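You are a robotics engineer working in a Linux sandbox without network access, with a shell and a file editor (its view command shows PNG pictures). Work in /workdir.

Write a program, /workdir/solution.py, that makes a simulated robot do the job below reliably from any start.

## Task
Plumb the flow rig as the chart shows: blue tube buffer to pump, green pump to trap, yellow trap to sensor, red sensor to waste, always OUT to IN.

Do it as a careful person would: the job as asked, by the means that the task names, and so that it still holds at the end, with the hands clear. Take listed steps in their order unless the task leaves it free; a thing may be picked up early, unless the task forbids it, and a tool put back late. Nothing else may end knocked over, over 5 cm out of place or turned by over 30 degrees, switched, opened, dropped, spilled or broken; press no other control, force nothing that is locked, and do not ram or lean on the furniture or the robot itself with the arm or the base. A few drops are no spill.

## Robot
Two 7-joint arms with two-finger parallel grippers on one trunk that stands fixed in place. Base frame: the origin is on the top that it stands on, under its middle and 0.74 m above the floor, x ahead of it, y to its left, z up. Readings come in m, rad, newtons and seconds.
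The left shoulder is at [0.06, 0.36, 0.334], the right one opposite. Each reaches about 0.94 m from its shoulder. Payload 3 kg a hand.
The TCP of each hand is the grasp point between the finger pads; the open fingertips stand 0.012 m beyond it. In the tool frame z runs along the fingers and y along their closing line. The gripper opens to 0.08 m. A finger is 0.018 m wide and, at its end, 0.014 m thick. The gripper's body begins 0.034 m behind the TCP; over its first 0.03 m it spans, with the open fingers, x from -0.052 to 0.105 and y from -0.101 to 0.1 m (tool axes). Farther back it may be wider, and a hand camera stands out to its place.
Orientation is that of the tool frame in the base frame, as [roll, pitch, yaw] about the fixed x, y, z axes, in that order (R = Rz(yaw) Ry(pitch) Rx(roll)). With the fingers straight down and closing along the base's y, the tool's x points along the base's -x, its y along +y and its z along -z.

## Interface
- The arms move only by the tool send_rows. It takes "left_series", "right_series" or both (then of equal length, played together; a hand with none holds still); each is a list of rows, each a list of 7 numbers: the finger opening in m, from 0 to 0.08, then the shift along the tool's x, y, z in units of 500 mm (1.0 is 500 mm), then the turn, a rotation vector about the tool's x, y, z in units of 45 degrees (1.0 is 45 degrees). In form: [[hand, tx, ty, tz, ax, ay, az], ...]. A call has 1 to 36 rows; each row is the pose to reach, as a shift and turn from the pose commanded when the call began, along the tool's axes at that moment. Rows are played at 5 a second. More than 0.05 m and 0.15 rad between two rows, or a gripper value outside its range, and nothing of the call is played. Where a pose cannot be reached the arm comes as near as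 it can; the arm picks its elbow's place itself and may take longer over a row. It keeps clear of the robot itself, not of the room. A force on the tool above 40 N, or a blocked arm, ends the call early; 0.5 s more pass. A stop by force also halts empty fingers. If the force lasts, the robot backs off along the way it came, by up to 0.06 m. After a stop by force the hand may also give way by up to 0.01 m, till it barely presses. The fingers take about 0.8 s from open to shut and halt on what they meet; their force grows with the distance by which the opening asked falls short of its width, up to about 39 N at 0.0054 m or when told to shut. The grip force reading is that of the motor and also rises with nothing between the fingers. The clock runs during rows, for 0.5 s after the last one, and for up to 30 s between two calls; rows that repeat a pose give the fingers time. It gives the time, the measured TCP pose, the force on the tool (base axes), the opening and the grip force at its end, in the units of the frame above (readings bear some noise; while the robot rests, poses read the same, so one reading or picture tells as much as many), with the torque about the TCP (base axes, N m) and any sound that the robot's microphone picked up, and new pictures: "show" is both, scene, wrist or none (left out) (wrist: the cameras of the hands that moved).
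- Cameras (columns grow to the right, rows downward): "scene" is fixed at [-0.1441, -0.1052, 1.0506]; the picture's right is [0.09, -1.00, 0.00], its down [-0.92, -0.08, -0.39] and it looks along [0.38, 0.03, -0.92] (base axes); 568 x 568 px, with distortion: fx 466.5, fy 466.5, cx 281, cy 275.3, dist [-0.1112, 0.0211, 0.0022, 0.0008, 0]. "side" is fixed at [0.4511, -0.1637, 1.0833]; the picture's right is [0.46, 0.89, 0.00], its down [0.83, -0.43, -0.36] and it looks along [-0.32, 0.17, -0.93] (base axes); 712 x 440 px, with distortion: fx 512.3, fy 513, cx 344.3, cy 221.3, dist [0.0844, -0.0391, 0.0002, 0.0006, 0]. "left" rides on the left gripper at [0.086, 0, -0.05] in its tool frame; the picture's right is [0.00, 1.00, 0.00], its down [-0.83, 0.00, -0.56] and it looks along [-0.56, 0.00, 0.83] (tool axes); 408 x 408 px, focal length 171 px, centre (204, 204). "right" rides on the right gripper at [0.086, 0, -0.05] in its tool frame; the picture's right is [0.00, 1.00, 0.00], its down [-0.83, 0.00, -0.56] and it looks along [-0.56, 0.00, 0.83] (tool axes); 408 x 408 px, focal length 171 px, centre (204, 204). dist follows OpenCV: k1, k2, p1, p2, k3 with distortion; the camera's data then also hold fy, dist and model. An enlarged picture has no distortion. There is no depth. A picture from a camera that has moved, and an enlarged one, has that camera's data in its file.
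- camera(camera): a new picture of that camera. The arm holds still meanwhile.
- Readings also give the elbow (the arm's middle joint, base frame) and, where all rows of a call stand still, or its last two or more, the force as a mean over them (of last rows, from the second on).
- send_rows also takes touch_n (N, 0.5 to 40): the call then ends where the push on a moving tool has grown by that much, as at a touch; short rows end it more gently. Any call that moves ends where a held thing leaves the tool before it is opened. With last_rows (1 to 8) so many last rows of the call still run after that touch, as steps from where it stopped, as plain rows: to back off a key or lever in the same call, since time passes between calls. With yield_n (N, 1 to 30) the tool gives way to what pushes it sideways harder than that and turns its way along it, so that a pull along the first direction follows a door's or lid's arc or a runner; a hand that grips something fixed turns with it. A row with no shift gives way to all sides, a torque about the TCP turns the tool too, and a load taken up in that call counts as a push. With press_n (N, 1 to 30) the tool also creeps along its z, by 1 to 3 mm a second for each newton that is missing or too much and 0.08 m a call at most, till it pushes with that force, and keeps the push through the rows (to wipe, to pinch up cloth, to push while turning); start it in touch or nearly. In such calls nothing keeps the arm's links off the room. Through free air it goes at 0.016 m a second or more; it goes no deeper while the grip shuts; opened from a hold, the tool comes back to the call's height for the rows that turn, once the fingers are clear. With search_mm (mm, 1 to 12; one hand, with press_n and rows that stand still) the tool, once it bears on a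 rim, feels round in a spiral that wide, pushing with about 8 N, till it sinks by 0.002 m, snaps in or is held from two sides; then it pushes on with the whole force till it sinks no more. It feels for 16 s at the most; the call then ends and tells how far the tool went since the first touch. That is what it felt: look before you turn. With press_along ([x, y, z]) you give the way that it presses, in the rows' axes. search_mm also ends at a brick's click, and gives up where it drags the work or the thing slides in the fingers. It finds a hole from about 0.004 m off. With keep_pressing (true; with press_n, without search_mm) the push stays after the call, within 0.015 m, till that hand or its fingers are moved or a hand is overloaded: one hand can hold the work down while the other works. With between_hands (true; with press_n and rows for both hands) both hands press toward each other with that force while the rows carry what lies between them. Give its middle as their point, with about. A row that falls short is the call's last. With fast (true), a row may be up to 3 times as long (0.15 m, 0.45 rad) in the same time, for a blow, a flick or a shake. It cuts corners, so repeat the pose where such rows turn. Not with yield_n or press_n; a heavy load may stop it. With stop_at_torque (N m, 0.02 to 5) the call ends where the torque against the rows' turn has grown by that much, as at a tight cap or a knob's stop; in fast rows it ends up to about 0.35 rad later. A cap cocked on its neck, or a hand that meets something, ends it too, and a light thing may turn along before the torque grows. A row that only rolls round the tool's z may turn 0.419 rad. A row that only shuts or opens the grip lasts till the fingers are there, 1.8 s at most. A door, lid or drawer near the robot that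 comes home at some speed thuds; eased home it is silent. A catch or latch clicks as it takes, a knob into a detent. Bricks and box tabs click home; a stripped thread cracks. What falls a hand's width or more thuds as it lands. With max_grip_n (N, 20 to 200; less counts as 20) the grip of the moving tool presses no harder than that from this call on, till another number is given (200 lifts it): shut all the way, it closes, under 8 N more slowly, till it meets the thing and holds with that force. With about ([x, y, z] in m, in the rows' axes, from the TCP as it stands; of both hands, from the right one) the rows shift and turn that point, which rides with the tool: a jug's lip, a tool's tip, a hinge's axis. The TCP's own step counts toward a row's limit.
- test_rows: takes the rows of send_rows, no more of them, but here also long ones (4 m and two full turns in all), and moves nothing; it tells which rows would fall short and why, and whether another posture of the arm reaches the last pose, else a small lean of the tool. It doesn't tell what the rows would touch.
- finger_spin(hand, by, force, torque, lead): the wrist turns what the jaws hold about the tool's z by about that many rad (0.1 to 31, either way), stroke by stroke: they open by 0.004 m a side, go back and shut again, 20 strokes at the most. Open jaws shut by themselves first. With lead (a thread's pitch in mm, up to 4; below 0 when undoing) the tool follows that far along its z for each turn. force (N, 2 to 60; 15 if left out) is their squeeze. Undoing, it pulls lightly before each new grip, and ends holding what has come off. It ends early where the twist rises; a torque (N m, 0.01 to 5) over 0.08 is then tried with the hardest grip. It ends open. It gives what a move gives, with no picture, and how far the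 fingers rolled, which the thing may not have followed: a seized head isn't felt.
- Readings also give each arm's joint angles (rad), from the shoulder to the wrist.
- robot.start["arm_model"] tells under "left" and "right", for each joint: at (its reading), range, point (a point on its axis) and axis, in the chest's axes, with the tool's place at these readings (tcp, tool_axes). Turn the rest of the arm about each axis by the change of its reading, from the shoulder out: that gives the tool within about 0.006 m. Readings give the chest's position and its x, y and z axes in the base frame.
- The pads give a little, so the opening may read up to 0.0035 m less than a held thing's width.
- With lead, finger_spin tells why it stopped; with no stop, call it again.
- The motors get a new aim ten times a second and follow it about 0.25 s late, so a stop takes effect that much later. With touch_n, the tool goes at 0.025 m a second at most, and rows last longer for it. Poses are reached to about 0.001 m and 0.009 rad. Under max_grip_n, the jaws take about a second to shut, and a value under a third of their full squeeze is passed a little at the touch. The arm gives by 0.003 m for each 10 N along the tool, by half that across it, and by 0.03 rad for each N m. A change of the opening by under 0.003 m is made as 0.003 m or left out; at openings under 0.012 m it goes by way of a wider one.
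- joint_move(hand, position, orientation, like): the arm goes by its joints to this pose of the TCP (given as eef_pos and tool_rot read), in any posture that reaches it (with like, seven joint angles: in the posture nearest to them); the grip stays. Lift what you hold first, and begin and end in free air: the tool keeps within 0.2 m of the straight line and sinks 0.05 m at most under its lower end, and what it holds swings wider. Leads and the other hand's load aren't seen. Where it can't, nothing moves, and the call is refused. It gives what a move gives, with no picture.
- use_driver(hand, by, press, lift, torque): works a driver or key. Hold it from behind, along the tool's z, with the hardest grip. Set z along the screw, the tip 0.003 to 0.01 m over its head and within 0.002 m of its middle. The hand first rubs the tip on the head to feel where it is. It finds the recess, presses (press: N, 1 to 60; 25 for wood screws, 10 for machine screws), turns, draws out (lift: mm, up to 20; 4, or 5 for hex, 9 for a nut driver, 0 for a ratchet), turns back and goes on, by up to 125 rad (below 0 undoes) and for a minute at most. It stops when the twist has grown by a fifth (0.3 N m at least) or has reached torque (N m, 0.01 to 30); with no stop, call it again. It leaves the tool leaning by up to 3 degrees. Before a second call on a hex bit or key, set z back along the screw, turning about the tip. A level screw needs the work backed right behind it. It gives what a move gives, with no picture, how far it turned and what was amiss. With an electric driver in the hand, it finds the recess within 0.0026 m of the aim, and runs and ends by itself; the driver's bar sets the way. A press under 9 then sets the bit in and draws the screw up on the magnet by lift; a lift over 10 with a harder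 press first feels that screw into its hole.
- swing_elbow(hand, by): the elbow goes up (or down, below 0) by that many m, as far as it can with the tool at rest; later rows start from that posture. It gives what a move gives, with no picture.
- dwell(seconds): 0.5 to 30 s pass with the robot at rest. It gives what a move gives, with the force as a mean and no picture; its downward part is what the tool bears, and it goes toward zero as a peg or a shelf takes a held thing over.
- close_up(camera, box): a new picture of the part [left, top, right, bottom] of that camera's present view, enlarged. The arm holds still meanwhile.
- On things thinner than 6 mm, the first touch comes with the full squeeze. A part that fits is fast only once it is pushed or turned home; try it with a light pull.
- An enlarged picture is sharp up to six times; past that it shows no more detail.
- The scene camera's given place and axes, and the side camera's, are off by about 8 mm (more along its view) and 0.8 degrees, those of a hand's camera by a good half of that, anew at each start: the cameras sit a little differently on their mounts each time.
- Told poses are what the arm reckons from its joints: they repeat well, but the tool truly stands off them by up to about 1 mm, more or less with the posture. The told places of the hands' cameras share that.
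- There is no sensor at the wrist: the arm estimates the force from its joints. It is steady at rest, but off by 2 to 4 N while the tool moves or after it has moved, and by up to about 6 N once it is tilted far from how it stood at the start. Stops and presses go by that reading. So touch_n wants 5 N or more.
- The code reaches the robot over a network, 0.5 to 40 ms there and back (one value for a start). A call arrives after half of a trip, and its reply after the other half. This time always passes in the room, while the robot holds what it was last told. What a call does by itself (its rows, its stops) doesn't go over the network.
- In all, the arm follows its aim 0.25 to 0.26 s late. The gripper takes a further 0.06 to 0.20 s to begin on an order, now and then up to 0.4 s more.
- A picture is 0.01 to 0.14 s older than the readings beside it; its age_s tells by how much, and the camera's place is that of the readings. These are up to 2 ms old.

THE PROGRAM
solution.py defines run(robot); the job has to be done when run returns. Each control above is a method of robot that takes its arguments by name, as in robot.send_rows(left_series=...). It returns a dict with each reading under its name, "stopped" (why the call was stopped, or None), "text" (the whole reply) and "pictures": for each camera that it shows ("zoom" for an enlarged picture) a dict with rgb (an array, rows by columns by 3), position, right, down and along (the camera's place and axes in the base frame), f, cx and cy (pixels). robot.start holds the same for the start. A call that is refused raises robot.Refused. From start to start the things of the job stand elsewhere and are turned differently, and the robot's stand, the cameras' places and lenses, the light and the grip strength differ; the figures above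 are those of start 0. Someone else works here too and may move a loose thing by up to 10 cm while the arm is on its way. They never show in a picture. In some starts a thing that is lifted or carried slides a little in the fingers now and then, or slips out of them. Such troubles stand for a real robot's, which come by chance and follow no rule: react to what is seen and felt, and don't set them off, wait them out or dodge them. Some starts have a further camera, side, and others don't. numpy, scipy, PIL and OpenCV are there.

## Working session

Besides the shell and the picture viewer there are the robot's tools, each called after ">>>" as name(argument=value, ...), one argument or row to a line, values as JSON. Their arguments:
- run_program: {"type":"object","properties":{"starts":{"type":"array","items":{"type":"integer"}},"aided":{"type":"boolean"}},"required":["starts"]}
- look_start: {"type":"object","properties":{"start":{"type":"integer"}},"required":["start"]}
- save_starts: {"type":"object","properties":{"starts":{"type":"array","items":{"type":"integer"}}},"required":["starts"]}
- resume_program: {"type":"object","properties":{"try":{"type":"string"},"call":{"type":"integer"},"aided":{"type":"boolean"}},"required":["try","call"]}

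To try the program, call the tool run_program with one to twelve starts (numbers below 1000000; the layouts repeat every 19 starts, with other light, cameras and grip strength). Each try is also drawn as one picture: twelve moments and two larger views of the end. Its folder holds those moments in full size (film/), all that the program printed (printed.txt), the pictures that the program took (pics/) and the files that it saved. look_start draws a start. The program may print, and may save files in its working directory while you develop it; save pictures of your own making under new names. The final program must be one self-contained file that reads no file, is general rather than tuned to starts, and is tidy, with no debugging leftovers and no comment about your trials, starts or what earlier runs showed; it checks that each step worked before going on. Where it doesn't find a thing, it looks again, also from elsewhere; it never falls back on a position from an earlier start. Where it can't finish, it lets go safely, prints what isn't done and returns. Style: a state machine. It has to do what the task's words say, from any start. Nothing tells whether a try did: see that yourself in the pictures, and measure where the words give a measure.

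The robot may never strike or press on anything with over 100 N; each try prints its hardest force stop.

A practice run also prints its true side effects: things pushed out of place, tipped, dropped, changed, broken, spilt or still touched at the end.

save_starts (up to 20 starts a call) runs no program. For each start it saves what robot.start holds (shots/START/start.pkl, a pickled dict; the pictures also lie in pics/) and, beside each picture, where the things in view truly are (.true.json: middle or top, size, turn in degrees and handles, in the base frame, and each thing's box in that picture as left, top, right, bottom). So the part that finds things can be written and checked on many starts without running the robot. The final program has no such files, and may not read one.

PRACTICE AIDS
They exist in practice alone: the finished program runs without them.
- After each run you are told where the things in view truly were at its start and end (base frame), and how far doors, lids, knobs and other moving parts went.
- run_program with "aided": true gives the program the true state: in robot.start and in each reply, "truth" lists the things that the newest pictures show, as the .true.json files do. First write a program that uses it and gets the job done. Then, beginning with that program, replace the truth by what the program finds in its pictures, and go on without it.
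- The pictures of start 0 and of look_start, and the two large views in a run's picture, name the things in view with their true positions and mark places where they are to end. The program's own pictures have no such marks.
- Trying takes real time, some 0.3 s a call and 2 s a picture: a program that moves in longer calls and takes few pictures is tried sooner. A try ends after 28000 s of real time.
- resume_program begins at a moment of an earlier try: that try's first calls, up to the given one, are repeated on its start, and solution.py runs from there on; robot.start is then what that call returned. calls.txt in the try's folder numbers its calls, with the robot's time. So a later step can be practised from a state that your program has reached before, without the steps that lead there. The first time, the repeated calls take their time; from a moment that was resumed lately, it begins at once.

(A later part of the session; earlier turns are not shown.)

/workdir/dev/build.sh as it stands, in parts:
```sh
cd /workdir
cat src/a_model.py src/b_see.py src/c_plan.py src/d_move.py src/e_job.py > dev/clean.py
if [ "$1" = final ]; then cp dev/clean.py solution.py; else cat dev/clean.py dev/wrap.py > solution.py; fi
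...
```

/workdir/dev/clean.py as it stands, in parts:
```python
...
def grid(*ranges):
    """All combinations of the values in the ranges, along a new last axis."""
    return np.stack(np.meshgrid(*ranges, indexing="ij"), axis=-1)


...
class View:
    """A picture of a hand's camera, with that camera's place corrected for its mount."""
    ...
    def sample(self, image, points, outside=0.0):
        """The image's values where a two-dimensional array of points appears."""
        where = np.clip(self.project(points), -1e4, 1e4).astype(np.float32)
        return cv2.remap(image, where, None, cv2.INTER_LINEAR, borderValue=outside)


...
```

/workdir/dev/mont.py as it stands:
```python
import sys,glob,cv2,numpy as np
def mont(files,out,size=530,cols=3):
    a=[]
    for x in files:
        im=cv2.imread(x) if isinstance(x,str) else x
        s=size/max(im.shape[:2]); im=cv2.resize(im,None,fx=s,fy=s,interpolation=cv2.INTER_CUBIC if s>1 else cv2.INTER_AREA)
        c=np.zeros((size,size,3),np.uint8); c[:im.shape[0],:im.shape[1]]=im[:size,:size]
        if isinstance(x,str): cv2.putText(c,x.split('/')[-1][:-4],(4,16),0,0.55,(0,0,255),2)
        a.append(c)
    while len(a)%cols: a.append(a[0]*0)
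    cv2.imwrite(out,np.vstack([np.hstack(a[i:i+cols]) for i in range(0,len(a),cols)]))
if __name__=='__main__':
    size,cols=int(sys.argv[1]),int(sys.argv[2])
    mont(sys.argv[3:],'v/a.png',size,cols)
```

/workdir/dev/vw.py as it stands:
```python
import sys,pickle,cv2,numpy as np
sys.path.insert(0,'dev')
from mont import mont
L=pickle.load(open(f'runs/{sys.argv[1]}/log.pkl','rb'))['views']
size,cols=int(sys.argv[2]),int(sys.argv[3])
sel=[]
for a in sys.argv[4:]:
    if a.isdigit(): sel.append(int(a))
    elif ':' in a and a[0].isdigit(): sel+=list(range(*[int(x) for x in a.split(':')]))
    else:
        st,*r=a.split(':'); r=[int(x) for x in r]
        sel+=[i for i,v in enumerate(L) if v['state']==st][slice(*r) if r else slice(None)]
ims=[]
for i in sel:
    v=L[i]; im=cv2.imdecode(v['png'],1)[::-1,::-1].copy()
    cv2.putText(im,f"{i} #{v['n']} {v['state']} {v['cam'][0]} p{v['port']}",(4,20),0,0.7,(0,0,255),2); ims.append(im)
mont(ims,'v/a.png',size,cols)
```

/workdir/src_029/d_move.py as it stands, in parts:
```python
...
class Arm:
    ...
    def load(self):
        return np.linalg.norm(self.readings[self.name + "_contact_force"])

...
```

```bash
cd /workdir && python3 dev/sum.py 061_start3001 | sed -n 1,40p | cut -c1-330; echo; grep -n "SETBACK" -B8 runs/061_start2137/dev.txt | cut -c1-260; echo; grep -n "force" runs/061_start2144/dev.txt | grep -v "snap" | cut -c1-400 | head
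```

```text
#40 y:TRAPO r v11 c(125,132,6 h10 p0 q89) c(117,181,6 h10 p0 q88) G(y-20 t-28 s-7 $0.9) w11.7 STOW
#74 r:WASTI l v16 c(223,113,6 h29 p0 q93) c(248,69,6 h29 p0 q92) G(y19 t26 s-11 $0.5 plug) w11.2 STOW
#112 b:BUFFO r v21 c(146,-36,6 h35 p0 q92) c(174,-77,6 h34 p0 q92) G(y35 t-15 s-7 $1.8) w11.6 L(211,90,18 y-0 t-5)->220,90
#134 b:BUFFO r v25 c(220,89,6 h29 p0 q93) G(y29 t26 s-7 $0.3 plug) w11.6 aim29 P <snap@156>
#163 b:PUMPI r v31 c(212,-47,6 h-64 p0 q91) G(y-34 t18 s-7 $6.8 plug) touch w11.6 aim35 P <snap@187>
#197 g:TRAPI r v37 c(155,-116,6 h-84 p0 q93) c(263,-55,11 h-66 p-26 q88) G(y-74 t7 s-7 $5.5) w11.6 L(198,-30,16 y0 t7)->205,-30
#228 g:TRAPI r v42 c(242,-42,10 h-62 p-21 q87) c(221,-46,6 h-35 p0 q86) G(y-5 t13 s-16 $6.3) w11.9 L(189,-15,16 y-0 t13)->205,-15
#259 g:TRAPI r v47 c(240,-34,10 h-59 p-18 q85) c(218,-34,6 h-31 p0 q85) G(y-1 t13 s-16 $6.9) w11.2 L(189,-60,16 y-0 t13)->205,-60
#290 g:TRAPI r v52 c(249,-25,10 h-57 p-23 q90) c(205,-70,6 h-46 p0 q89) G(y-16 t18 s-7 $7.2 plug) w11.6 L(198,-75,16 y0 t18)->205,-75
#320 g:TRAPI r v57 c(248,-27,10 h-59 p-24 q89) c(204,-78,6 h-46 p0 q88) G(y-36 t7 s-7 $7.4) w11.6 L(222,-60,17 y-0 t7)->230,-60
#351 g:TRAPI r v62 c(231,-62,6 h-33 p0 q90) c(248,-29,11 h-61 p-26 q90) G(y-3 t13 s-11 $8.5) w11.6 L(179,-61,16 y-0 t13)->190,-60
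#385 g:TRAPI r v67 c(247,-30,10 h-62 p-21 q90) c(196,-71,6 h-44 p0 q89) G(y-44 t18 s-7 $8.4 plug) w11.6 L(222,-30,24 y0 t18)->230,-30
#416 g:TRAPI r v72 c(235,-40,6 h-21 p0 q83) c(248,-28,10 h-63 p-20 q80) G(y-1 t13 s-16 $8.8) w11.4 L(155,-60,22 y0 t4)->170,-60
#447 g:TRAPI r v77 c(251,-22,10 h-54 p-22 q90) c(172,-73,6 h-43 p0 q89) G(y-43 t7 s-7 $8.2) w11.4 L(198,-45,17 y-0 t7)->205,-45
#478 g:TRAPI r v82 c(210,-49,6 h-22 p0 q92) c(250,-22,10 h-55 p-21 q89) G(y-12 t7 s-7 $8.3) w11.4 L(183,-15,16 y-0 t7)->190,-15
#506 g:TRAPI r v87 c(201,-29,7 h-19 p-3 q93) c(237,-20,10 h-59 p-20 q90) G(y-19 t7 s-7 $8.0) w11.4 L(221,-75,16 y0 t10)->230,-75
#537 g:TRAPI r v92 c(227,-73,6 h-32 p0 q91) c(233,-24,13 h-66 p-31 q90) G(y-2 t18 s-7 $8.8 plug) w11.6 L(197,120,16 y-0 t18)->205,120
#568 g:TRAPI r v97 c(225,125,9 h32 p-12 q91) c(212,-12,8 h-72 p-6 q89) G(y2 t13 s-7 $0.7 plug) w11.7 aim101 L(212,136,18 y0 t26)->230,135
#603 g:TRAPI r v103 c(226,139,9 h33 p-13 q91) G(y23 t13 s-7 $0.2 plug) w11.7 aim107 P <snap@627>
#637 g:PUMPO r v109 c(213,-9,6 h-75 p0 q92) G(y-35 t22 s-7 $2.8 plug side-3,-5) w23.0
#662 g:PUMPO r v114 c(212,-3,6 h-80 p0 q93)
#684 g:PUMPO l v118 c(213,-3,6 h-80 p0 q91) G(y-40 t26 s-7 $4.1 plug side-4,-5) w22.6 [UNPLUG] <pop@712> L(200,-16,20 y-0 t14)->205,-15
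#731 g:TRAPI r v123 c(223,-86,6 h-54 p0 q90) c(202,-22,10 h41 p-21 q85) G(y41 t7 s-7 $0.3 plug) w11.7 aim127 P <snap@755>
#765 g:PUMPO r v129 c(214,57,7 h-93 p3 q87) G(y-27 t13 s-63 $9.1 side-5,-11) w2.4 L(163,-29,34 y0 t3)->219,-27
#796 g:PUMPO r v134 c(178,-49,9 h-49 p-12 q90) G(y-29 t7 s-7 $0.5 plug) w11.6 aim138 P <snap@820>
#834 y:TRAPO r v140 c(410,-518,6 h-89 p0 q92) G(y-89 t13 s-7 $0.0 plug) w11.6 FETCH aim144 P <snap@863>
#874 y:SENSI l v146 c(226,-133,6 h-55 p0 q89) G(y-25 t26 s5 $2.9) w11.7 L(212,-90,20 y0 t16)->205,-90
#898 y:SENSI l v150 c(219,-94,6 h-36 p0 q89) G(y-16 t18 s-7 $0.6 plug) w11.6 aim154 P <snap@923>
#934 r:WASTI l v156 c(390,530,7 h75 p-4 q92) c(416,506,10 h101 p-24 q89) G(y101 t-0 s-7 $0.1 plug) w11.6 FETCH aim160 P <snap@965>
#972 r:SENSO l v162 c(257,-68,6 h29 p0 q88) G(y25 t13 s-65 $4.7) w2.6 L(148,-151,33 y-0 t3)->207,-146
#1000 r:SENSO l v167 c(240,-127,6 h22 p0 q93) G(y2 t26 s-7 $0.6 plug) w11.6 aim171 P <snap@1024> [INSPECT] [FINISH]

96-      fit red [ 0.5 -0.5 -0. ] -0.4 0.85
97-TAKE red tube in WASTE IN left
98-    #88 107.5 send l ['touch_n'] p [0.1665 0.0443 0.0156] [-37.7  13.2  -0.2] F [-0.8, -0.4, -1.4] w 0.0208 q [-0.   0.6  1.   2.7 -2.   0.6  2.1] ey 0.3001 
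99-    #89 108.9 send l  p [0.1665 0.0444 0.0155] [-38.2  13.2  -0.2] F [0.6, -0.5, -0.9] w 0.0116 q [-0.   0.6  1.   2.7 -2.   0.6  2.1] ey 0.3001 
100-    #90 110.2 send l  p [0.1623 0.0481 0.0403] [-38.2  13.2  -0.2] F [-1.0, -0.8, -1.1] w 0.0116 q [-0.1  0.5  1.1  2.8 -1.9  0.5  2. ] ey 0.308 
101-STOW red tube in WASTE IN left
102-      test no: row 1 (row 1: the arm would meet the robot's body; short by 0.004 m and 0.0 rad; another posture of th
103-    #93 115.7 send l  p [0.2699 0.0483 0.3601] [ 0.1 -5.2 -0.1] F [-1.3, 0.8, -1.6] w 0.0116 q [-1.1  0.9  2.3  2.5 -0.6  1.4  1.5] ey 0.522 
104:  SETBACK it found no way there; nothing moved

427:    #375 430.0 send r ['touch_n'] p [ 0.5622 -0.5099  0.015 ] [-29.7  13.2  -0.2] F [-1.0, 1.8, 1.9] w 0.0331 q [-0.2  0.6 -0.1  2.4 -0.2 -0.   0.4] ey -0.4129 stops so far: 1, the hardest at 40 N | stopped in row 9 (right hand): the force on the tool passed its limit at 40 N (the readings are from after the stop); the commanded pose is now the measured one
```

```bash
cd /workdir && sed -n 395,445p runs/061_start2144/dev.txt | cut -c1-250; python3 dev/sum.py 061_start2139 | cut -c1-250
```

```text
    #349 392.7 send r  p [ 0.2606 -0.0257  0.0555] [ 0.3 12.6 -0.9] F [-1.1, 0.3, -0.2] w 0.0319 q [-1.1 -0.4  2.4  2.8  0.5  0.1  0.8] ey -0.1821 
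    #350 394.4 send r  p [ 0.2484 -0.0256  0.0783] [ 0.3 12.6 -0.9] F [-1.0, -0.3, -0.4] w 0.0319 q [-0.8 -0.3  2.1  2.8  0.4  0.1  0.9] ey -0.2082 
CHOOSE_PORT green tube in PUMP OUT right
SEEK yellow tube in TRAP OUT right
    #352 403.6 send r ['touch_n'] p [0.249  0.0201 0.2907] [-0.   0.1 -0. ] F [-0.6, 1.8, 0.6] w 0.0799 q [ 0.2 -0.5  0.9  2.5  0.5  1.   0.7] ey -0.3131 
    #353 404.7 send r  p [0.2506 0.0199 0.2893] [-0.   0.1 -0. ] F [-2.0, 0.8, 0.0] w 0.0799 q [ 0.2 -0.5  0.9  2.5  0.5  1.   0.7] ey -0.3118 
    #354 407.0 join r  p [0.2497 0.02   0.2894] [ 0.  -0.2  0.1] F [-0.4, 0.2, 1.7] w 0.0799 q [ 1.1 -0.3 -0.   2.5  0.   0.9  1.1] ey -0.3791 
    #356 408.5 send r  p [0.2603 0.0005 0.2411] [  0.2 -19.7   0.2] F [0.9, 1.6, 0.0] w 0.0799 q [ 1.1 -0.2 -0.2  2.5  0.3  1.   0.8] ey -0.3411 
    #357 view 49
    #359 410.3 send r  p [0.2504 0.0196 0.2894] [-0.2 -0.1  0. ] F [-1.6, 2.5, -1.0] w 0.0799 q [ 1.1 -0.3  0.   2.5  0.   0.9  1.1] ey -0.378 
    #360 412.5 join r  p [ 0.5399 -0.4202  0.5504] [-0.1 -0.   0.2] F [-1.0, 1.0, -0.8] w 0.0799 q [ 0.8 -0.3 -0.8  1.7 -0.2  1.6  0.1] ey -0.4319 
    #361 415.0 join r  p [ 0.4399 -0.4601  0.2901] [0.1 0.2 0.2] F [-0.1, 1.8, 0.6] w 0.0799 q [-0.2 -0.4 -0.   2.6 -0.   0.9 -0.3] ey -0.348 
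  target [ 0.44   -0.4588  0.    ]
SURVEY yellow tube in TRAP OUT right
    #363 416.5 send r  p [ 0.4594 -0.4589  0.1793] [ -0.2 -15.2  -0.5] F [0.4, 1.3, 1.2] w 0.0799 q [-0.2 -0.   0.   2.5 -0.1  0.9 -0.2] ey -0.3759 
    #364 view 50
    #366 417.9 send r  p [ 0.4194 -0.514   0.1603] [ 0.  -5.9  0.2] F [0.2, 1.4, 0.8] w 0.0799 q [-0.3 -0.1 -0.1  2.7 -0.1  0.7 -0.3] ey -0.3821 
    #367 view 51
    #369 419.4 send r  p [ 0.4209 -0.4035  0.16  ] [ 0.1 -5.9  0.2] F [-0.3, -0.2, -1.2] w 0.0799 q [-0.2 -0.2  0.1  2.8  0.   0.7 -0.1] ey -0.3589 
    #370 view 52
  conn [ 0.411  -0.5144  0.0086] -102 -12 0.93
  conn [ 0.5665 -0.516   0.0065] -60 0 0.91
  true [0.566, -0.516, 0.007] -60.0 0
  true [0.411, -0.515, 0.009] -102.0 -12
  cpu 4.1
CHOOSE_GRIP yellow tube in TRAP OUT right
  grip [ 0.563  -0.5099  0.015 ] [-30.  13.   0.] spot -0.007 open 0.033 cost 1.11 plug side [0. 0.]
HOVER yellow tube in TRAP OUT right
    #373 427.5 send r  p [ 0.555  -0.5062  0.0535] [-29.8  12.8  -0.1] F [-1.1, -0.6, 0.1] w 0.0331 q [-0.2  0.4 -0.1  2.4 -0.2  0.   0.4] ey -0.408 
    #374 view 53
      fit yellow [ 0.4 -0.3 -0. ] -0.7 0.87
TAKE yellow tube in TRAP OUT right
    #375 430.0 send r ['touch_n'] p [ 0.5622 -0.5099  0.015 ] [-29.7  13.2  -0.2] F [-1.0, 1.8, 1.9] w 0.0331 q [-0.2  0.6 -0.1  2.4 -0.2 -0.   0.4] ey -0.4129 stops so far: 1, the hardest at 40 N | stopped in row 9 (right hand): the force on the too
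    #376 431.4 send r  p [ 0.5622 -0.5099  0.0149] [-29.7  13.2  -0.2] F [-0.8, 2.2, 1.8] w 0.0119 q [-0.2  0.6 -0.1  2.4 -0.2 -0.   0.4] ey -0.4129 stops so far: 1, the hardest at 40 N
    #377 432.7 send r  p [ 0.5579 -0.5073  0.04  ] [-29.7  13.2  -0.2] F [-0.5, 1.1, 0.8] w 0.0119 q [-0.2  0.5 -0.1  2.4 -0.2  0.   0.4] ey -0.408 stops so far: 1, the hardest at 40 N
FETCH yellow tube in TRAP OUT right
    #379 437.2 send r  p [ 0.4198 -0.4894  0.44  ] [-90.1  -0.   -0.2] F [0.0, 1.7, -0.2] w 0.0119 q [-0.2 -0.6 -0.1  2.3 -0.   1.4  1.3] ey -0.3441 stops so far: 1, the hardest at 40 N
    #380 440.0 join r  p [ 0.3293 -0.4299  0.44  ] [ -0.5 -20.   -0.2] F [1.1, 1.2, 0.2] w 0.0119 q [-0.4 -0.7  0.2  2.4 -0.   1.8 -0.3] ey -0.294 stops so far: 1, the hardest at 40 N
    #381 441.9 join r  p [ 0.2897 -0.3     0.4399] [ -0.1 -19.9   0.4] F [-0.2, 0.9, 0.0] w 0.0119 q [ 0.3 -0.8 -0.1  2.4  0.   1.8  0.3] ey -0.424 stops so far: 1, the hardest at 40 N
    #382 443.5 join r  p [ 0.2497 -0.1698  0.4395] [  0.1 -20.    0. ] F [0.1, 0.7, -1.0] w 0.0119 q [ 0.9 -0.8 -0.2  2.4  0.1  1.7  0.8] ey -0.4901 stops so far: 1, the hardest at 40 N
    #383 448.0 send r  p [ 0.24   -0.0602  0.1401] [-0.1 -0.1 -0.1] F [0.2, 0.8, 0.2] w 0.0119 q [ 0.9 -0.2  0.1  2.9  0.   0.4  1. ] ey -0.3359 stops so far: 1, the hardest at 40 N
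CARRY yellow tube in TRAP OUT right
    #385 455.8 send r ['touch_n'] p [0.2396 0.0873 0.0546] [-0.2 15.3  0.1] F [-1.2, 1.7, -0.2] w 0.0119 q [ 1.1  0.4  0.   2.4 -0.9  0.3  2. ] ey -0.1849 stops so far: 1, the hardest at 40 N
    #386 456.9 send r  p [0.2396 0.0873 0.0546] [-0.1 15.  -0.3] F [-1.8, 1.2, -0.4] w 0.0119 q [ 1.1  0.4  0.1  2.4 -0.8  0.4  2. ] ey -0.186 stops so far: 1, the hardest at 40 N
AIM yellow tube in TRAP OUT right
    #387 view 54
      held (array([3.2, 1.2, 0.6]), 4) true (array([ 0.5, -0.2,  0.6]), 3)
    #389 459.5 send r  p [0.2434 0.087  0.0541] [ 0.4 13.5 -0.4] F [-2.5, 1.9, -1.3] w 0.0119 q [ 1.1  0.4  0.1  2.4 -0.8  0.3  1.9] ey -0.187 stops so far: 1, the hardest at 40 N
PRESS yellow tube in TRAP OUT right
    #390 463.6 send r ['press_n'] p [0.2653 0.0862 0.0552] [ 0.5 10.8 -0.6] F [1.1, 2.0, -0.5] w 0.0119 q [ 1.   0.4  0.1  2.4 -0.7  0.3  1.7] ey -0.191 the right tool went since the first touch: [0.013, -0.0002, 0.0012] | heard: snap | stops so far:
    #391 464.7 send r ['press_n'] p [0.2653 0.0862 0.0553] [ 0.6 10.7 -0.7] F [-3.8, 0.9, 0.5] w 0.0119 q [ 1.   0.4  0.1  2.4 -0.7  0.3  1.7] ey -0.1918 stops so far: 1, the hardest at 40 N

#40 y:TRAPO r v11 c(166,234,6 h36 p0 q94) c(194,195,7 h37 p-3 q92) G(y37 t13 s-7 $1.4 plug) w11.8 STOW
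#74 r:WASTI l v16
#86 r:WASTI l v20
#98 r:WASTI l v24
#114 b:BUFFO r v28 c(140,-17,6 h26 p0 q94) c(161,-62,7 h27 p-3 q93) G(y26 t-15 s-7 $1.8) w11.8 L(211,106,19 y0 t-5)->220,105
#136 b:BUFFO r v32 c(222,106,6 h5 p0 q94) G(y5 t22 s-11 $0.3 plug) w11.5 aim36 P <snap@158>
#165 b:PUMPI r v38 c(179,16,6 h-67 p0 q91) G(y-37 t13 s-7 $1.1 plug) w11.8 aim42 P <snap@195>
#209 g:TRAPI l v44 c(227,-182,6 h-21 p0 q92) c(246,-129,6 h-20 p0 q92) G(y-20 t26 s-11 $1.9 plug) w11.5 L(196,-14,23 y-0 t16)->204,-15
#244 g:TRAPI r v49 c(210,-14,6 h14 p0 q94) G(y14 t13 s-7 $0.0 plug) w11.5 aim53 P <snap@268>
#275 g:PUMPO r v55 c(193,-62,6 h-61 p0 q90) G(y-21 t13 s-7 $1.7 plug) w11.8 aim59 P <snap@299>
#313 y:TRAPO r v61 c(406,-503,10 h-88 p-23 q92) c(556,-467,6 h-41 p0 q89) G(y-41 t13 s-7 $0.3 plug) w11.8 FETCH aim65 P <snap@342>
#353 y:SENSI l v67 c(211,-96,10 h-46 p-25 q90) G(y-26 t7 s-7 $1.1 plug) w11.5 aim71 P <snap@377>
#387 r:SENSO l v73
#403 r:SENSO r v77
#419 r:SENSO l v81
#435 r:SENSO l v85
#444 r:SENSO l v88
#453 r:SENSO l v91
#466 r:SENSO r v94 c(451,-364,6 h123 p0 q92) c(376,-434,6 h138 p0 q88) G(y89 t13 s-38 $8.4) w3.0 FETCH L(172,-101,18 y-30 t13)->205,-120
#506 r:SENSO l v99 c(251,-166,6 h-45 p0 q89) c(223,-125,10 h0 p-4 q86) G(y1 t-0 s-69 $5.5) w4.8 L(129,-150,14 y0 t-0)->198,-152
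#534 r:SENSO l v104 c(162,-156,6 h-10 p0 q92) c(218,-153,6 h-37 p0 q89) G(y-17 t22 s-7 $0.5 plug) w11.5 aim108 P <snap@558>
#565 r:WASTI l v110 c(201,-190,6 h-1 p0 q93) G(y-31 t26 s-7 $1.0 plug) w11.5 aim114 P <snap@591> [INSPECT] [FINISH]
```

```bash
cd /workdir && grep -H "passed its limit\|blocked" runs/05[1-9]*/dev.txt runs/06*/dev.txt | grep -v SETBACK | cut -c1-330 | head -30; echo; python3 - <<'E'
import glob,re
import numpy as np
rows=[]
for f in glob.glob('runs/05[1689]*/dev.txt')+glob.glob('runs/06*/dev.txt'):
    for l in open(f):
        m=re.match(r"\s+#(\d+) \S+ (\w+) (\w) .*?p \[(.*?)\] \[(.*?)\] F \[(.*?)\] w \S+ q \[(.*?)\]",l)
        if m:
            q=[float(x) for x in m[7].split()]
            if q[5]<0.12: rows.append((f[5:19],m[1],m[3],m[4],m[5],m[6],q))
print(len(rows))
for r in rows[:60]: print(*r)
E
```

```text
runs/051_start2014/dev.txt:    #196 270.2 send r ['touch_n'] p [0.18   0.0896 0.0765] [43.5 26.5  0.3] F [-1.1, 0.2, -1.2] w 0.012 q [ 2.2  0.5 -0.7  2.7  0.1 -0.2  0.7] ey -0.1679 stops so far: 1 | stopped in row 6 (right hand): the arm was blocked (arm near the robot's body); the commanded pose is now the measured one
runs/051_start2025/dev.txt:    #431 606.2 send r  p [ 0.1972 -0.0601  0.0181] [-0.2 24.   0. ] F [0.0, -1.4, -1.8] w 0.0231 q [-1.  -0.6  2.7  2.8  0.9 -0.2  0.8] ey -0.148 stops so far: 1 | stopped in row 3 (right hand): the arm was blocked (arm near the robot's body); the commanded pose is now the measured one
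runs/051_start2032/dev.txt:    #297 460.0 send r  p [ 0.2476 -0.0325  0.024 ] [-7.4 26.1  0.2] F [-0.5, 1.6, 6.5] w 0.0099 q [-0.9 -0.6  2.2  2.8 -0.2 -0.1  1.7] ey -0.1421 stops so far: 1, the hardest at 40 N | stopped in row 1 (right hand): the force on the tool passed its limit at 40 N (the readings are from after the stop); 
runs/056_start2107/dev.txt:    #141 207.7 send r ['press_n'] p [0.2667 0.2169 0.059 ] [-3.9 22.1 11.8] F [-0.1, -0.2, -1.9] w 0.0116 q [-1.3 -0.7  2.5  2.1  0.1  0.1  1.4] ey -0.101 stops so far: 1, the hardest at 40 N | stopped in row 7 (right hand): the force on the tool passed its limit at 40 N (the readings are from after th
runs/056_start2107/dev.txt:    #278 410.5 send r  p [0.2681 0.1364 0.0653] [ 0.  13.7 -0.1] F [0.3, 1.8, -2.0] w 0.0317 q [ 1.5  0.5 -0.3  2.3 -0.2  0.3  1.5] ey -0.1501 stops so far: 2, the hardest at 40 N | stopped in row 4 (right hand): the force on the tool passed its limit at 40 N (the readings are from after the stop); the
runs/056_start2107/dev.txt:    #358 532.9 send r  p [0.2685 0.0841 0.0592] [-0.1 13.3 -0.7] F [-1.1, 2.2, -0.7] w 0.0317 q [ 1.2  0.4 -0.   2.4 -0.7  0.3  1.8] ey -0.185 stops so far: 3, the hardest at 40 N | stopped in row 3 (right hand): the force on the tool passed its limit at 40 N (the readings are from after the stop); the
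runs/056_start2111/dev.txt:    #266 370.0 send r  p [0.2689 0.137  0.0668] [-0.  12.2  0.1] F [-1.6, 1.7, -3.4] w 0.0316 q [ 1.6  0.5 -0.4  2.3 -0.1  0.3  1.4] ey -0.1489 stops so far: 1, the hardest at 40 N | stopped in row 4 (right hand): the force on the tool passed its limit at 40 N (the readings are from after the stop); th
runs/056_start2111/dev.txt:    #339 482.6 send r  p [0.2691 0.0852 0.0675] [ 0.2 11.6 -1.7] F [-1.6, 2.4, -0.4] w 0.0316 q [ 1.1  0.4  0.   2.4 -0.6  0.4  1.7] ey -0.1922 stops so far: 2, the hardest at 40 N | stopped in row 5 (right hand): the force on the tool passed its limit at 40 N (the readings are from after the stop); th
runs/061_start2137/dev.txt:    #95 125.1 send l ['touch_n'] p [ 0.2415 -0.1994  0.0828] [0.2 9.8 0.2] F [-0.2, -1.7, -1.5] w 0.0116 q [-1.  -0.8  2.3  2.1  0.7  0.6  0.9] ey 0.111 stops so far: 1 | stopped in row 9 (left hand): the arm was blocked (arm near the robot's body); the commanded pose is now the measured one
runs/061_start2144/dev.txt:    #375 430.0 send r ['touch_n'] p [ 0.5622 -0.5099  0.015 ] [-29.7  13.2  -0.2] F [-1.0, 1.8, 1.9] w 0.0331 q [-0.2  0.6 -0.1  2.4 -0.2 -0.   0.4] ey -0.4129 stops so far: 1, the hardest at 40 N | stopped in row 9 (right hand): the force on the tool passed its limit at 40 N (the readings are from aft

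3251
059_start2131/ 9 l 0.214  0.0823 0.11   -30.   10.4   0.4 -0.6, 0.4, 0.9 [0.8, -0.1, 0.1, 3.0, -0.6, 0.1, 1.1]
059_start2131/ 65 r  0.4121 -0.4494  0.0495 -90.3   0.1   0.3 1.9, -1.2, -0.9 [-0.3, 0.2, 0.1, 2.8, -0.1, 0.1, 1.4]
059_start2131/ 66 r  0.4118 -0.4495  0.0283 -90.3  -0.    0.3 2.2, -0.1, -0.4 [-0.3, 0.3, 0.0, 2.8, -0.1, 0.1, 1.4]
059_start2131/ 67 r  0.4118 -0.4495  0.0283 -90.3  -0.    0.3 2.2, -0.1, -0.4 [-0.3, 0.3, 0.0, 2.8, -0.1, 0.1, 1.4]
059_start2131/ 100 l 0.4098 0.5501 0.0285 90.2 -0.2 -0.  -1.4, 0.3, 1.9 [-0.5, 0.3, -0.0, 2.7, 0.1, 0.1, 1.0]
059_start2131/ 101 l 0.4098 0.5501 0.0284 90.2 -0.2 -0.  -1.6, 0.3, 2.0 [-0.5, 0.3, -0.0, 2.7, 0.1, 0.1, 1.0]
059_start2131/ 124 r  0.2032 -0.0399  0.0518 23.2 26.   0.1 1.3, -1.7, 1.8 [-0.7, -0.6, 2.1, 3.0, -0.3, -0.4, 1.4]
059_start2131/ 126 r  0.2199 -0.0335  0.0163 22.7 26.   0.  0.0, -1.2, 0.1 [-0.9, -0.8, 2.2, 2.9, -0.4, -0.5, 1.5]
059_start2131/ 127 r  0.2199 -0.0336  0.0163 22.7 26.   0.  -0.2, -1.4, 0.3 [-0.9, -0.8, 2.2, 2.9, -0.4, -0.5, 1.5]
059_start2131/ 128 r  0.2096 -0.0381  0.0397 22.7 26.   0.  1.7, 0.6, 0.5 [-0.8, -0.7, 2.1, 2.9, -0.4, -0.4, 1.5]
059_start2131/ 144 r 0.2387 0.269  0.055  -1.1 27.  16.9 1.2, -1.5, 0.1 [-1.2, -0.8, 2.5, 2.0, 0.1, 0.1, 1.5]
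059_start2131/ 237 r 0.2391 0.2681 0.0556 -1.2 27.2 17.  1.5, -0.4, 0.0 [1.9, 0.8, -0.6, 2.0, -0.3, 0.1, 1.7]
059_start2131/ 289 r 0.2388 0.2688 0.0556 -1.  27.1 17.1 -0.6, -0.3, 1.8 [1.9, 0.8, -0.6, 2.0, -0.3, 0.1, 1.7]
059_start2131/ 317 r 0.2423 0.2701 0.0552 -4.1 27.1 17.1 1.6, 1.3, 0.0 [1.9, 0.8, -0.6, 2.0, -0.2, 0.1, 1.8]
059_start2131/ 318 r 0.2616 0.2708 0.0559 -3.4 24.9 16.7 0.1, -1.0, 1.2 [1.8, 0.8, -0.5, 2.0, -0.2, 0.1, 1.7]
059_start2131/ 319 r 0.2616 0.2708 0.056  -3.3 24.8 16.7 -4.0, -1.9, 1.2 [1.8, 0.8, -0.5, 2.0, -0.2, 0.1, 1.7]
059_start2131/ 320 r 0.2616 0.2707 0.0558 -3.4 24.9 16.7 1.4, -0.9, 0.6 [1.8, 0.8, -0.5, 2.0, -0.2, 0.1, 1.7]
059_start2131/ 321 r 0.2475 0.2648 0.0765 -3.4 24.9 16.7 0.3, -1.7, -0.1 [1.9, 0.7, -0.6, 2.0, -0.2, 0.1, 1.7]
059_start2131/ 340 r 0.2296 0.0295 0.0158 -18.1  18.1   0.3 0.4, -0.6, -1.7 [1.9, 0.5, -0.6, 2.6, -0.2, 0.1, 1.8]
059_start2131/ 371 r 0.1869 0.1086 0.0746 38.  17.9  0.  1.0, -0.5, 0.3 [1.6, 0.3, -0.4, 2.5, -0.8, 0.1, 1.4]
059_start2131/ 373 r 0.1959 0.1163 0.0364 37.9 17.9  0.  0.9, -0.1, 1.0 [1.6, 0.5, -0.4, 2.4, -0.8, -0.0, 1.5]
059_start2131/ 374 r 0.1958 0.1162 0.0363 37.9 18.4  0.1 0.6, -1.1, 0.4 [1.7, 0.5, -0.4, 2.4, -0.9, -0.0, 1.5]
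059_start2131/ 375 r 0.1901 0.1108 0.0616 37.9 18.4  0.1 1.9, 0.0, -1.4 [1.7, 0.4, -0.4, 2.5, -0.8, 0.0, 1.5]
059_start2131/ 376 r 0.19   0.1123 0.0601 37.9 18.4  0.1 0.4, -2.1, 0.3 [1.7, 0.4, -0.4, 2.5, -0.8, 0.0, 1.5]
059_start2131/ 440 r 0.2384 0.0243 0.0552  0.5 14.9  0.2 0.4, -0.4, -0.7 [2.0, 0.4, -0.7, 2.7, 0.0, 0.1, 1.3]
059_start2131/ 441 r 0.2393 0.0235 0.0555 -0.  14.9  0.2 0.4, -0.1, -1.1 [2.0, 0.4, -0.7, 2.7, 0.0, 0.1, 1.3]
059_start2131/ 444 r 0.2475 0.024  0.055   0.1 15.3 -0.2 -1.0, 0.4, -1.8 [2.0, 0.4, -0.7, 2.7, 0.0, 0.1, 1.3]
059_start2131/ 445 r 0.2606 0.025  0.056   0.6 13.  -0.4 -1.5, 0.0, 0.1 [1.8, 0.4, -0.6, 2.6, 0.0, 0.1, 1.2]
059_start2131/ 446 r 0.2606 0.025  0.056   0.7 12.9 -0.5 -4.7, -0.4, 0.0 [1.8, 0.4, -0.6, 2.6, 0.0, 0.1, 1.2]
059_start2131/ 447 r 0.2606 0.025  0.056   0.6 12.9 -0.4 -0.1, 0.3, -0.4 [1.8, 0.4, -0.6, 2.6, 0.0, 0.1, 1.2]
059_start2131/ 504 r  0.1829 -0.0365  0.0546 52.1 13.2 -0.1 0.4, -2.0, 0.8 [0.5, 0.3, 0.5, 2.7, -1.9, 0.1, 1.9]
059_start2131/ 537 r  0.2047 -0.0784  0.0157 -35.1  18.1   0.1 0.2, -0.3, 1.9 [-1.0, -0.5, 2.4, 2.9, 0.4, 0.1, 1.7]
059_start2131/ 538 r  0.2047 -0.0784  0.0157 -35.1  18.1   0.1 0.2, -0.3, 1.8 [-1.0, -0.5, 2.4, 2.9, 0.4, 0.1, 1.7]
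059_start2131/ 542 r  0.2391 -0.0363  0.0546 -0.1 20.   0.3 1.0, -0.3, 1.2 [-0.9, -0.4, 2.2, 2.9, 0.1, -0.1, 1.3]
059_start2131/ 543 r  0.2385 -0.0368  0.0554  0.4 20.   0.3 1.6, 0.1, 0.3 [-0.9, -0.4, 2.2, 2.9, 0.1, -0.1, 1.3]
059_start2131/ 546 r  0.246  -0.0357  0.055   0.9 20.  -0.2 0.1, -1.0, 0.4 [-0.9, -0.4, 2.2, 2.9, 0.1, -0.1, 1.2]
059_start2131/ 547 r  0.262  -0.0351  0.0561  1.7 17.9 -1.1 -1.1, 0.4, -1.1 [-1.0, -0.4, 2.3, 2.8, 0.0, -0.0, 1.2]
059_start2131/ 548 r  0.262  -0.0351  0.0562  1.8 17.8 -1.1 -5.3, -0.3, 0.0 [-1.1, -0.4, 2.3, 2.8, 0.0, -0.0, 1.2]
059_start2131/ 549 r  0.262  -0.0351  0.0561  1.7 17.9 -1.  0.1, 0.2, -0.5 [-1.0, -0.4, 2.3, 2.8, 0.0, -0.0, 1.2]
059_start2131/ 550 r  0.248  -0.0345  0.0786  1.7 17.9 -1.  0.3, -1.8, 0.6 [-0.8, -0.3, 2.0, 2.9, 0.1, 0.1, 1.2]
059_start2131/ 575 l 0.4186 0.5473 0.0217 106.7  -0.   -0.1 -1.4, -0.3, 0.7 [-0.4, 0.4, -0.0, 2.7, 0.1, 0.1, 1.3]
059_start2131/ 576 l 0.4186 0.5473 0.0216 106.7  -0.   -0.1 -1.4, -0.3, 0.7 [-0.4, 0.4, -0.0, 2.7, 0.1, 0.1, 1.3]
051_start2015/ 66 r  0.4084 -0.5005  0.0281 -90.1   0.2  -0.3 0.5, 1.2, -0.1 [-0.4, 0.3, 0.0, 2.8, -0.1, 0.1, 1.2]
051_start2015/ 67 r  0.4083 -0.5006  0.0281 -90.5   0.2  -0.3 0.6, 1.2, -0.3 [-0.4, 0.3, 0.0, 2.8, -0.0, 0.1, 1.2]
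051_start2015/ 86 l 0.1904 0.0081 0.0544 -33.1  12.7  -0.1 -0.7, 2.4, -0.1 [1.2, 0.2, -0.2, 2.7, -1.4, 0.1, 1.9]
051_start2015/ 99 l 0.4108 0.501  0.0501 90.3  0.2 -0.1 -0.2, 3.0, 0.7 [-0.4, 0.2, 0.0, 2.8, -0.0, 0.1, 1.2]
051_start2015/ 100 l 0.4108 0.5007 0.028  90.3  0.2 -0.1 0.7, -0.4, 0.7 [-0.4, 0.3, 0.0, 2.7, -0.0, 0.1, 1.2]
051_start2015/ 101 l 0.4107 0.5007 0.028  90.3  0.2 -0.1 0.8, -0.2, 1.0 [-0.4, 0.3, 0.0, 2.7, -0.0, 0.1, 1.2]
051_start2015/ 124 r  0.2347 -0.0697  0.0504 -7.  29.9  0.1 1.0, -0.5, -0.1 [-0.6, -0.6, 2.1, 2.9, 0.0, -0.1, 1.6]
051_start2015/ 126 r  0.2536 -0.0724  0.016  -7.  29.9  0.1 0.6, -0.5, 0.8 [-0.9, -0.7, 2.3, 2.9, -0.0, -0.2, 1.7]
051_start2015/ 127 r  0.2536 -0.0723  0.016  -7.5 29.9  0.1 0.5, -0.3, 0.3 [-0.9, -0.7, 2.3, 2.9, -0.0, -0.2, 1.7]
051_start2015/ 128 r  0.242  -0.0708  0.037  -7.5 29.9  0.1 1.4, -1.2, -0.3 [-0.7, -0.6, 2.2, 2.9, 0.0, -0.1, 1.6]
051_start2015/ 163 r 0.2397 0.0261 0.0546 -0.4 15.1 -0.3 1.8, -0.2, -0.3 [2.0, 0.4, -0.7, 2.7, -0.0, 0.1, 1.3]
051_start2015/ 164 r 0.2398 0.0264 0.0551 -0.  14.8  0.1 2.0, -0.3, -0.8 [2.0, 0.4, -0.7, 2.7, -0.0, 0.1, 1.3]
051_start2015/ 167 r 0.2479 0.0258 0.0548  0.1 15.1 -0.3 2.0, 0.2, 0.2 [2.0, 0.4, -0.7, 2.7, -0.0, 0.1, 1.3]
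051_start2015/ 168 r 0.2646 0.026  0.0554  0.4 12.3 -0.4 1.0, 0.2, -0.6 [1.8, 0.4, -0.6, 2.6, -0.0, 0.1, 1.2]
051_start2015/ 169 r 0.2646 0.026  0.0554  0.4 12.3 -0.4 0.9, 0.2, -0.5 [1.8, 0.4, -0.6, 2.6, -0.0, 0.1, 1.2]
051_start2015/ 203 l  0.1979 -0.0296  0.0144  0.3 -0.3  0.  1.3, 1.9, 0.3 [1.2, 0.4, 0.0, 2.6, 0.0, 0.1, 1.2]
051_start2015/ 204 l  0.1978 -0.0297  0.0144 0.3 0.1 0.4 0.8, 1.8, 0.6 [1.3, 0.4, -0.0, 2.6, 0.0, 0.1, 1.2]
051_start2015/ 225 r  0.1938 -0.0345  0.0546 14.7 12.9 -0.3 0.0, 0.0, -0.9 [1.5, 0.2, -0.4, 2.8, -1.3, 0.1, 2.1]
```

```bash
cd /workdir && python3 dev/vw.py 061_start2144 500 2 50 51 52 53; sed -n 427p runs/061_start2144/dev.txt; ls runs/061_start2144/film
```

```text
    #375 430.0 send r ['touch_n'] p [ 0.5622 -0.5099  0.015 ] [-29.7  13.2  -0.2] F [-1.0, 1.8, 1.9] w 0.0331 q [-0.2  0.6 -0.1  2.4 -0.2 -0.   0.4] ey -0.4129 stops so far: 1, the hardest at 40 N | stopped in row 9 (right hand): the force on the tool passed its limit at 40 N (the readings are from after the stop); the commanded pose is now the measured one
00_0s.png
01_24s.png
02_59s.png
03_86s.png
04_131s.png
05_165s.png
06_245s.png
07_303s.png
08_425s.png
09_530s.png
10_691s.png
11_736s.png
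```

View /workdir/v/a.png

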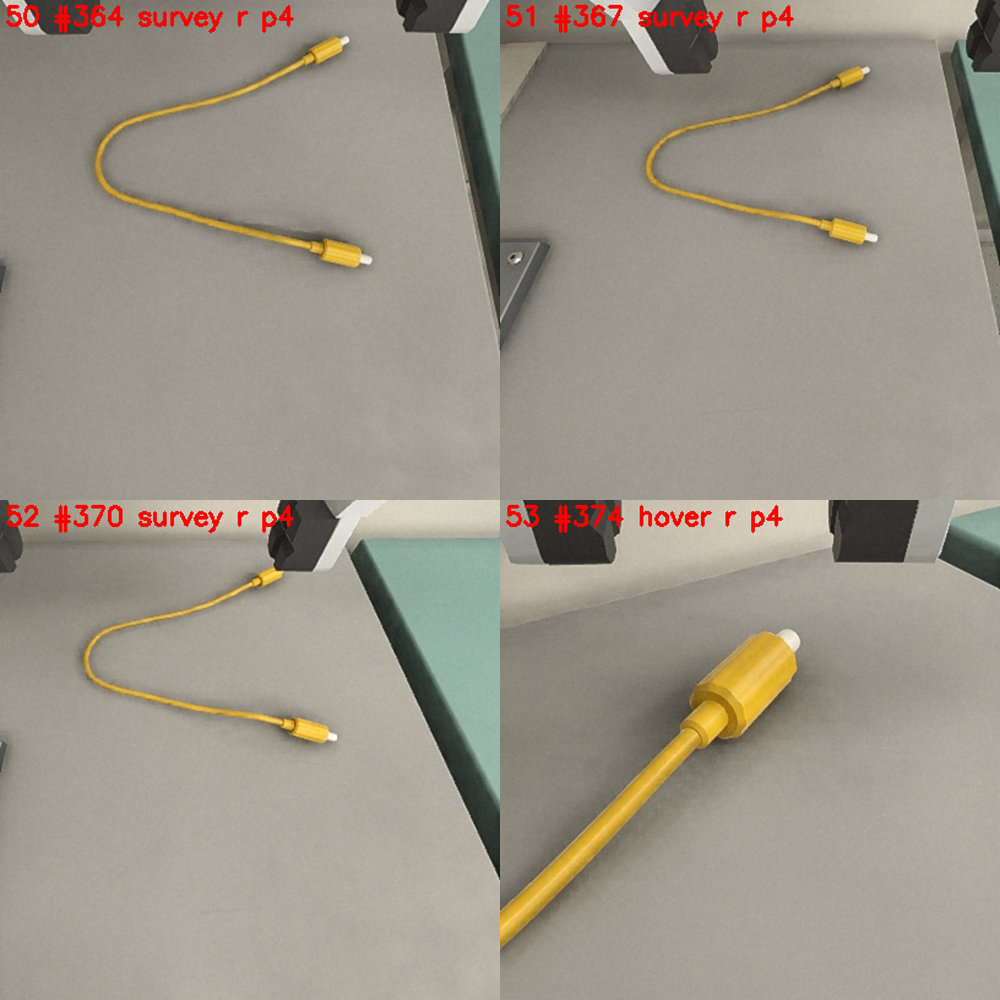

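```bash
cd /workdir && cat dev/vw.py; cat > dev/wall.py <<'E'
import pickle, sys, cv2, numpy as np
exec(open('dev/clean.py').read())
L=pickle.load(open(f'runs/{sys.argv[1]}/log.pkl','rb'))
ims=[]
for i in map(int,sys.argv[2:]):
    v=L['views'][i]; pic=dict(v); pic['rgb']=cv2.imdecode(v['png'],1)[...,::-1]
    V=View(pic,v['axes'],v['mount'],v['white'])
    xs=np.arange(0.70,0.50,-0.0005); ys=np.arange(-0.30,-0.70,-0.0005)*(1 if v['cam']=='right' else -1)
    pts=grid(xs,ys,[0.0])[:,:,0]
    im=V.sample(np.ascontiguousarray(pic['rgb'][...,::-1]),pts)
    for x in np.arange(0.60,0.66,0.01):
        r=int(round((0.70-x)/0.0005)); cv2.line(im,(0,r),(40,r),(0,0,255),1); cv2.line(im,(400,r),(420,r),(0,0,255),1); cv2.putText(im,f'{x:.2f}',(42,r+4),0,0.4,(0,0,255))
    ims.append(im)
cv2.imwrite('v/a.png',np.vstack(ims))
E
python3 dev/wall.py 061_start2144 51 52 53
```

```text
import sys,pickle,cv2,numpy as np
sys.path.insert(0,'dev')
from mont import mont
L=pickle.load(open(f'runs/{sys.argv[1]}/log.pkl','rb'))['views']
size,cols=int(sys.argv[2]),int(sys.argv[3])
sel=[]
for a in sys.argv[4:]:
    if a.isdigit(): sel.append(int(a))
    elif ':' in a and a[0].isdigit(): sel+=list(range(*[int(x) for x in a.split(':')]))
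    else:
        st,*r=a.split(':'); r=[int(x) for x in r]
        sel+=[i for i,v in enumerate(L) if v['state']==st][slice(*r) if r else slice(None)]
ims=[]
for i in sel:
    v=L[i]; im=cv2.imdecode(v['png'],1)[::-1,::-1].copy()
    cv2.putText(im,f"{i} #{v['n']} {v['state']} {v['cam'][0]} p{v['port']}",(4,20),0,0.7,(0,0,255),2); ims.append(im)
mont(ims,'v/a.png',size,cols)
```

View /workdir/v/a.png

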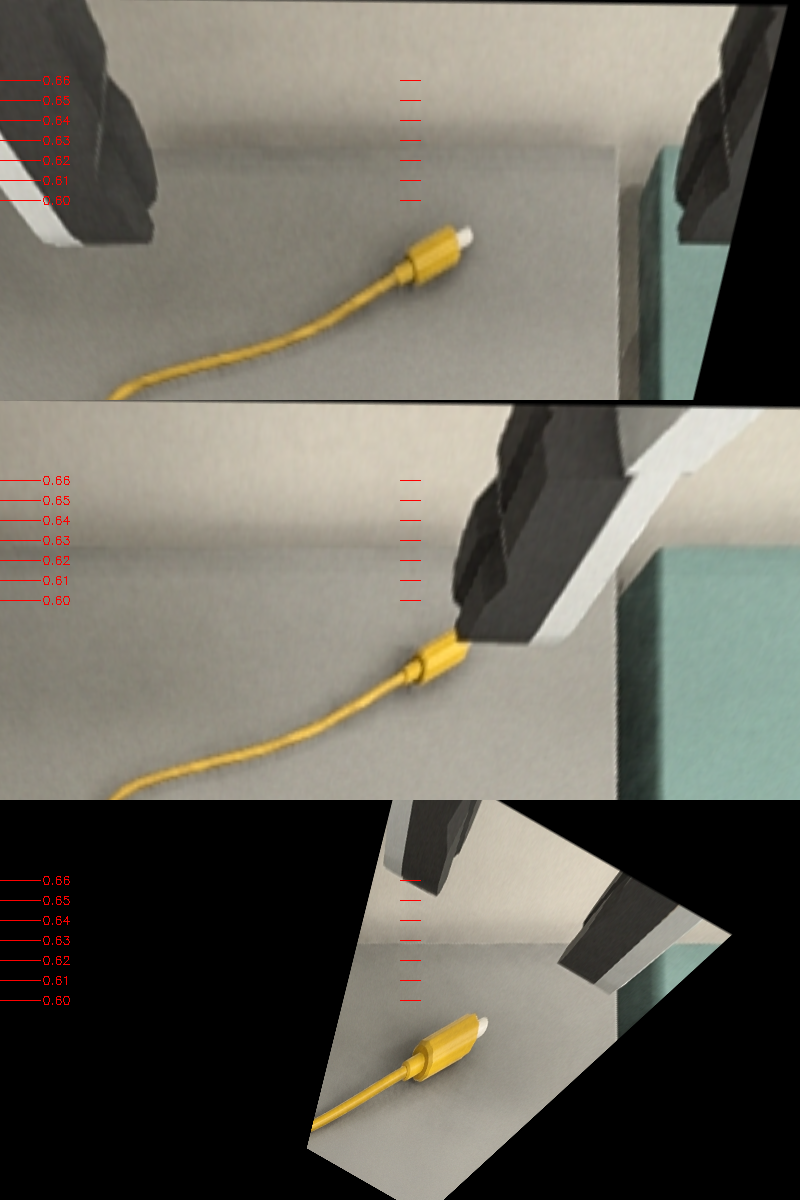

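```bash
cd /workdir && python3 - <<'E'
import glob,re
rows=[]
for f in sorted(glob.glob('runs/05[1689]*/dev.txt')+glob.glob('runs/06*/dev.txt')):
    ls=open(f).read().split('\n'); st=None; last=None
    for i,l in enumerate(ls):
        if l[:1].isalpha(): st=l.split()[0]; first=True
        m=re.match(r"\s+#(\d+) \S+ (\w+) (\w) .*?p \[(.*?)\] \[(.*?)\] F \[(.*?)\] w \S+ q \[(.*?)\] ey (\S+)",l)
        if st in('STOW','UNPLUG') and first and last and ((m and m[2]=='join' and float(last[4].split()[2])>0.2) or 'SETBACK' in l):
            q=[float(x) for x in last[7].split()]; first=False
            rows.append((f[5:18],int(f[14:18])%19,st,last[3],last[4],q,last[8],'ok' if m else l.strip()[:50]))
        if m: last=m
print(len(rows))
for r in rows:
    if abs(r[5][2])>0.6 or abs(r[5][4])>1.5 or r[-1]!='ok': print(*r)
E
```

```text
127
051_start2014 0 STOW l 0.2699 0.0127 0.3597 [1.9, -0.6, -0.8, 2.4, -0.4, 1.2, 1.3] 0.471 ok
051_start2016 2 STOW l 0.2698 0.0105 0.3605 [2.1, -0.8, -0.9, 2.4, -0.5, 1.3, 1.5] 0.4849 ok
051_start2017 3 STOW r 0.1964 0.1615 0.1549 [0.8, 0.3, 0.4, 2.3, 0.5, 0.6, 1.2] -0.2209 SETBACK stopped in row 6 (right hand): the held th
051_start2017 3 STOW l 0.2709 0.0994 0.3599 [-0.0, -0.9, 0.7, 2.6, 0.6, 1.4, 0.4] 0.3062 ok
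051_start2018 4 STOW l 0.2698 0.012  0.3606 [2.1, -0.8, -0.9, 2.4, -0.5, 1.3, 1.5] 0.4839 ok
051_start2036 3 STOW l 0.2714 0.0997 0.3602 [-0.1, -0.9, 0.7, 2.6, 0.6, 1.5, 0.3] 0.289 ok
056_start2100 10 STOW l 0.2697 0.015  0.3606 [1.7, -0.6, -0.7, 2.4, -0.3, 1.2, 1.3] 0.4619 ok
056_start2103 13 STOW l 0.2703 0.0186 0.36   [2.0, -0.7, -0.9, 2.4, -0.5, 1.3, 1.4] 0.4849 ok
056_start2104 14 STOW l 0.2706 0.0993 0.3596 [-0.1, -1.0, 0.8, 2.6, 0.6, 1.5, 0.3] 0.278 ok
056_start2109 0 STOW l 0.2704 0.0109 0.3601 [1.9, -0.6, -0.8, 2.4, -0.3, 1.2, 1.3] 0.4669 ok
056_start2111 2 STOW l 0.2712 0.0098 0.3598 [2.0, -0.7, -0.9, 2.4, -0.5, 1.3, 1.4] 0.479 ok
058_start2112 3 STOW l 0.2692 0.1005 0.3602 [-0.3, -1.1, 0.8, 2.5, 0.7, 1.6, 0.2] 0.2299 ok
058_start2113 4 STOW r  0.2697 -0.0989  0.36   [1.7, -0.9, -0.7, 2.6, -0.4, 1.4, 1.3] -0.551 ok
058_start2113 4 STOW l 0.2693 0.012  0.3612 [1.9, -0.6, -0.8, 2.4, -0.3, 1.2, 1.3] 0.4691 ok
058_start2115 6 STOW l 0.2682 0.0712 0.3601 [1.9, -0.9, -0.8, 2.5, -0.5, 1.4, 1.4] 0.538 ok
058_start2116 7 STOW r 0.2701 0.1223 0.36   [2.2, -0.1, -1.0, 2.1, -0.0, 1.2, 1.2] -0.3171 ok
058_start2118 9 STOW l 0.1623 0.0476 0.0727 [-0.2, 0.3, 1.2, 2.8, -1.7, 0.4, 1.9] 0.312 SETBACK the tube doesn't come up
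058_start2121 12 STOW l 0.2689 0.0258 0.3599 [1.9, -0.7, -0.8, 2.4, -0.4, 1.3, 1.4] 0.4851 ok
058_start2122 13 STOW l 0.2689 0.0197 0.3602 [2.0, -0.7, -0.8, 2.4, -0.5, 1.3, 1.4] 0.4871 ok
059_start2128 0 STOW l 0.2703 0.0112 0.36   [1.9, -0.6, -0.8, 2.4, -0.4, 1.3, 1.3] 0.468 ok
059_start2130 2 STOW l 0.2684 0.0099 0.3609 [2.0, -0.7, -0.9, 2.4, -0.5, 1.3, 1.4] 0.478 ok
059_start2131 3 STOW l 0.2712 0.1001 0.3603 [-0.3, -1.1, 0.8, 2.5, 0.7, 1.6, 0.2] 0.236 ok
059_start2132 4 STOW l 0.2694 0.0123 0.3598 [2.1, -0.8, -0.9, 2.4, -0.5, 1.3, 1.5] 0.4849 ok
059_start2134 6 STOW r 0.191  0.15   0.1149 [0.9, 0.3, 0.4, 2.3, -0.2, 0.5, 1.0] -0.2021 SETBACK stopped in row 4 (right hand): the held th
059_start2135 7 STOW l 0.2688 0.0823 0.3598 [1.7, -0.8, -0.7, 2.6, -0.4, 1.3, 1.3] 0.5349 ok
061_start2137 9 STOW l 0.2699 0.0483 0.3601 [-1.1, 0.9, 2.3, 2.5, -0.6, 1.4, 1.5] 0.522 SETBACK it found no way there; nothing moved
061_start2140 12 STOW l 0.2697 0.0264 0.3601 [1.9, -0.7, -0.8, 2.4, -0.4, 1.3, 1.3] 0.486 ok
061_start2141 13 STOW l 0.2694 0.0193 0.3599 [2.0, -0.7, -0.8, 2.4, -0.4, 1.3, 1.4] 0.486 ok
061_start2142 14 STOW l 0.2707 0.0993 0.3605 [0.0, -0.9, 0.7, 2.6, 0.5, 1.4, 0.4] 0.3121 ok
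061_start3001 18 UNPLUG l  0.2501 -0.0198  0.29   [-0.7, 0.9, 2.0, 2.5, -0.8, 1.3, 1.8] 0.454 ok
061_start3008 6 STOW l 0.2689 0.0698 0.3605 [1.9, -0.9, -0.8, 2.5, -0.5, 1.4, 1.4] 0.5378 ok
061_start3009 7 STOW l 0.2696 0.0832 0.3599 [1.7, -0.8, -0.7, 2.6, -0.4, 1.3, 1.3] 0.5352 ok
```

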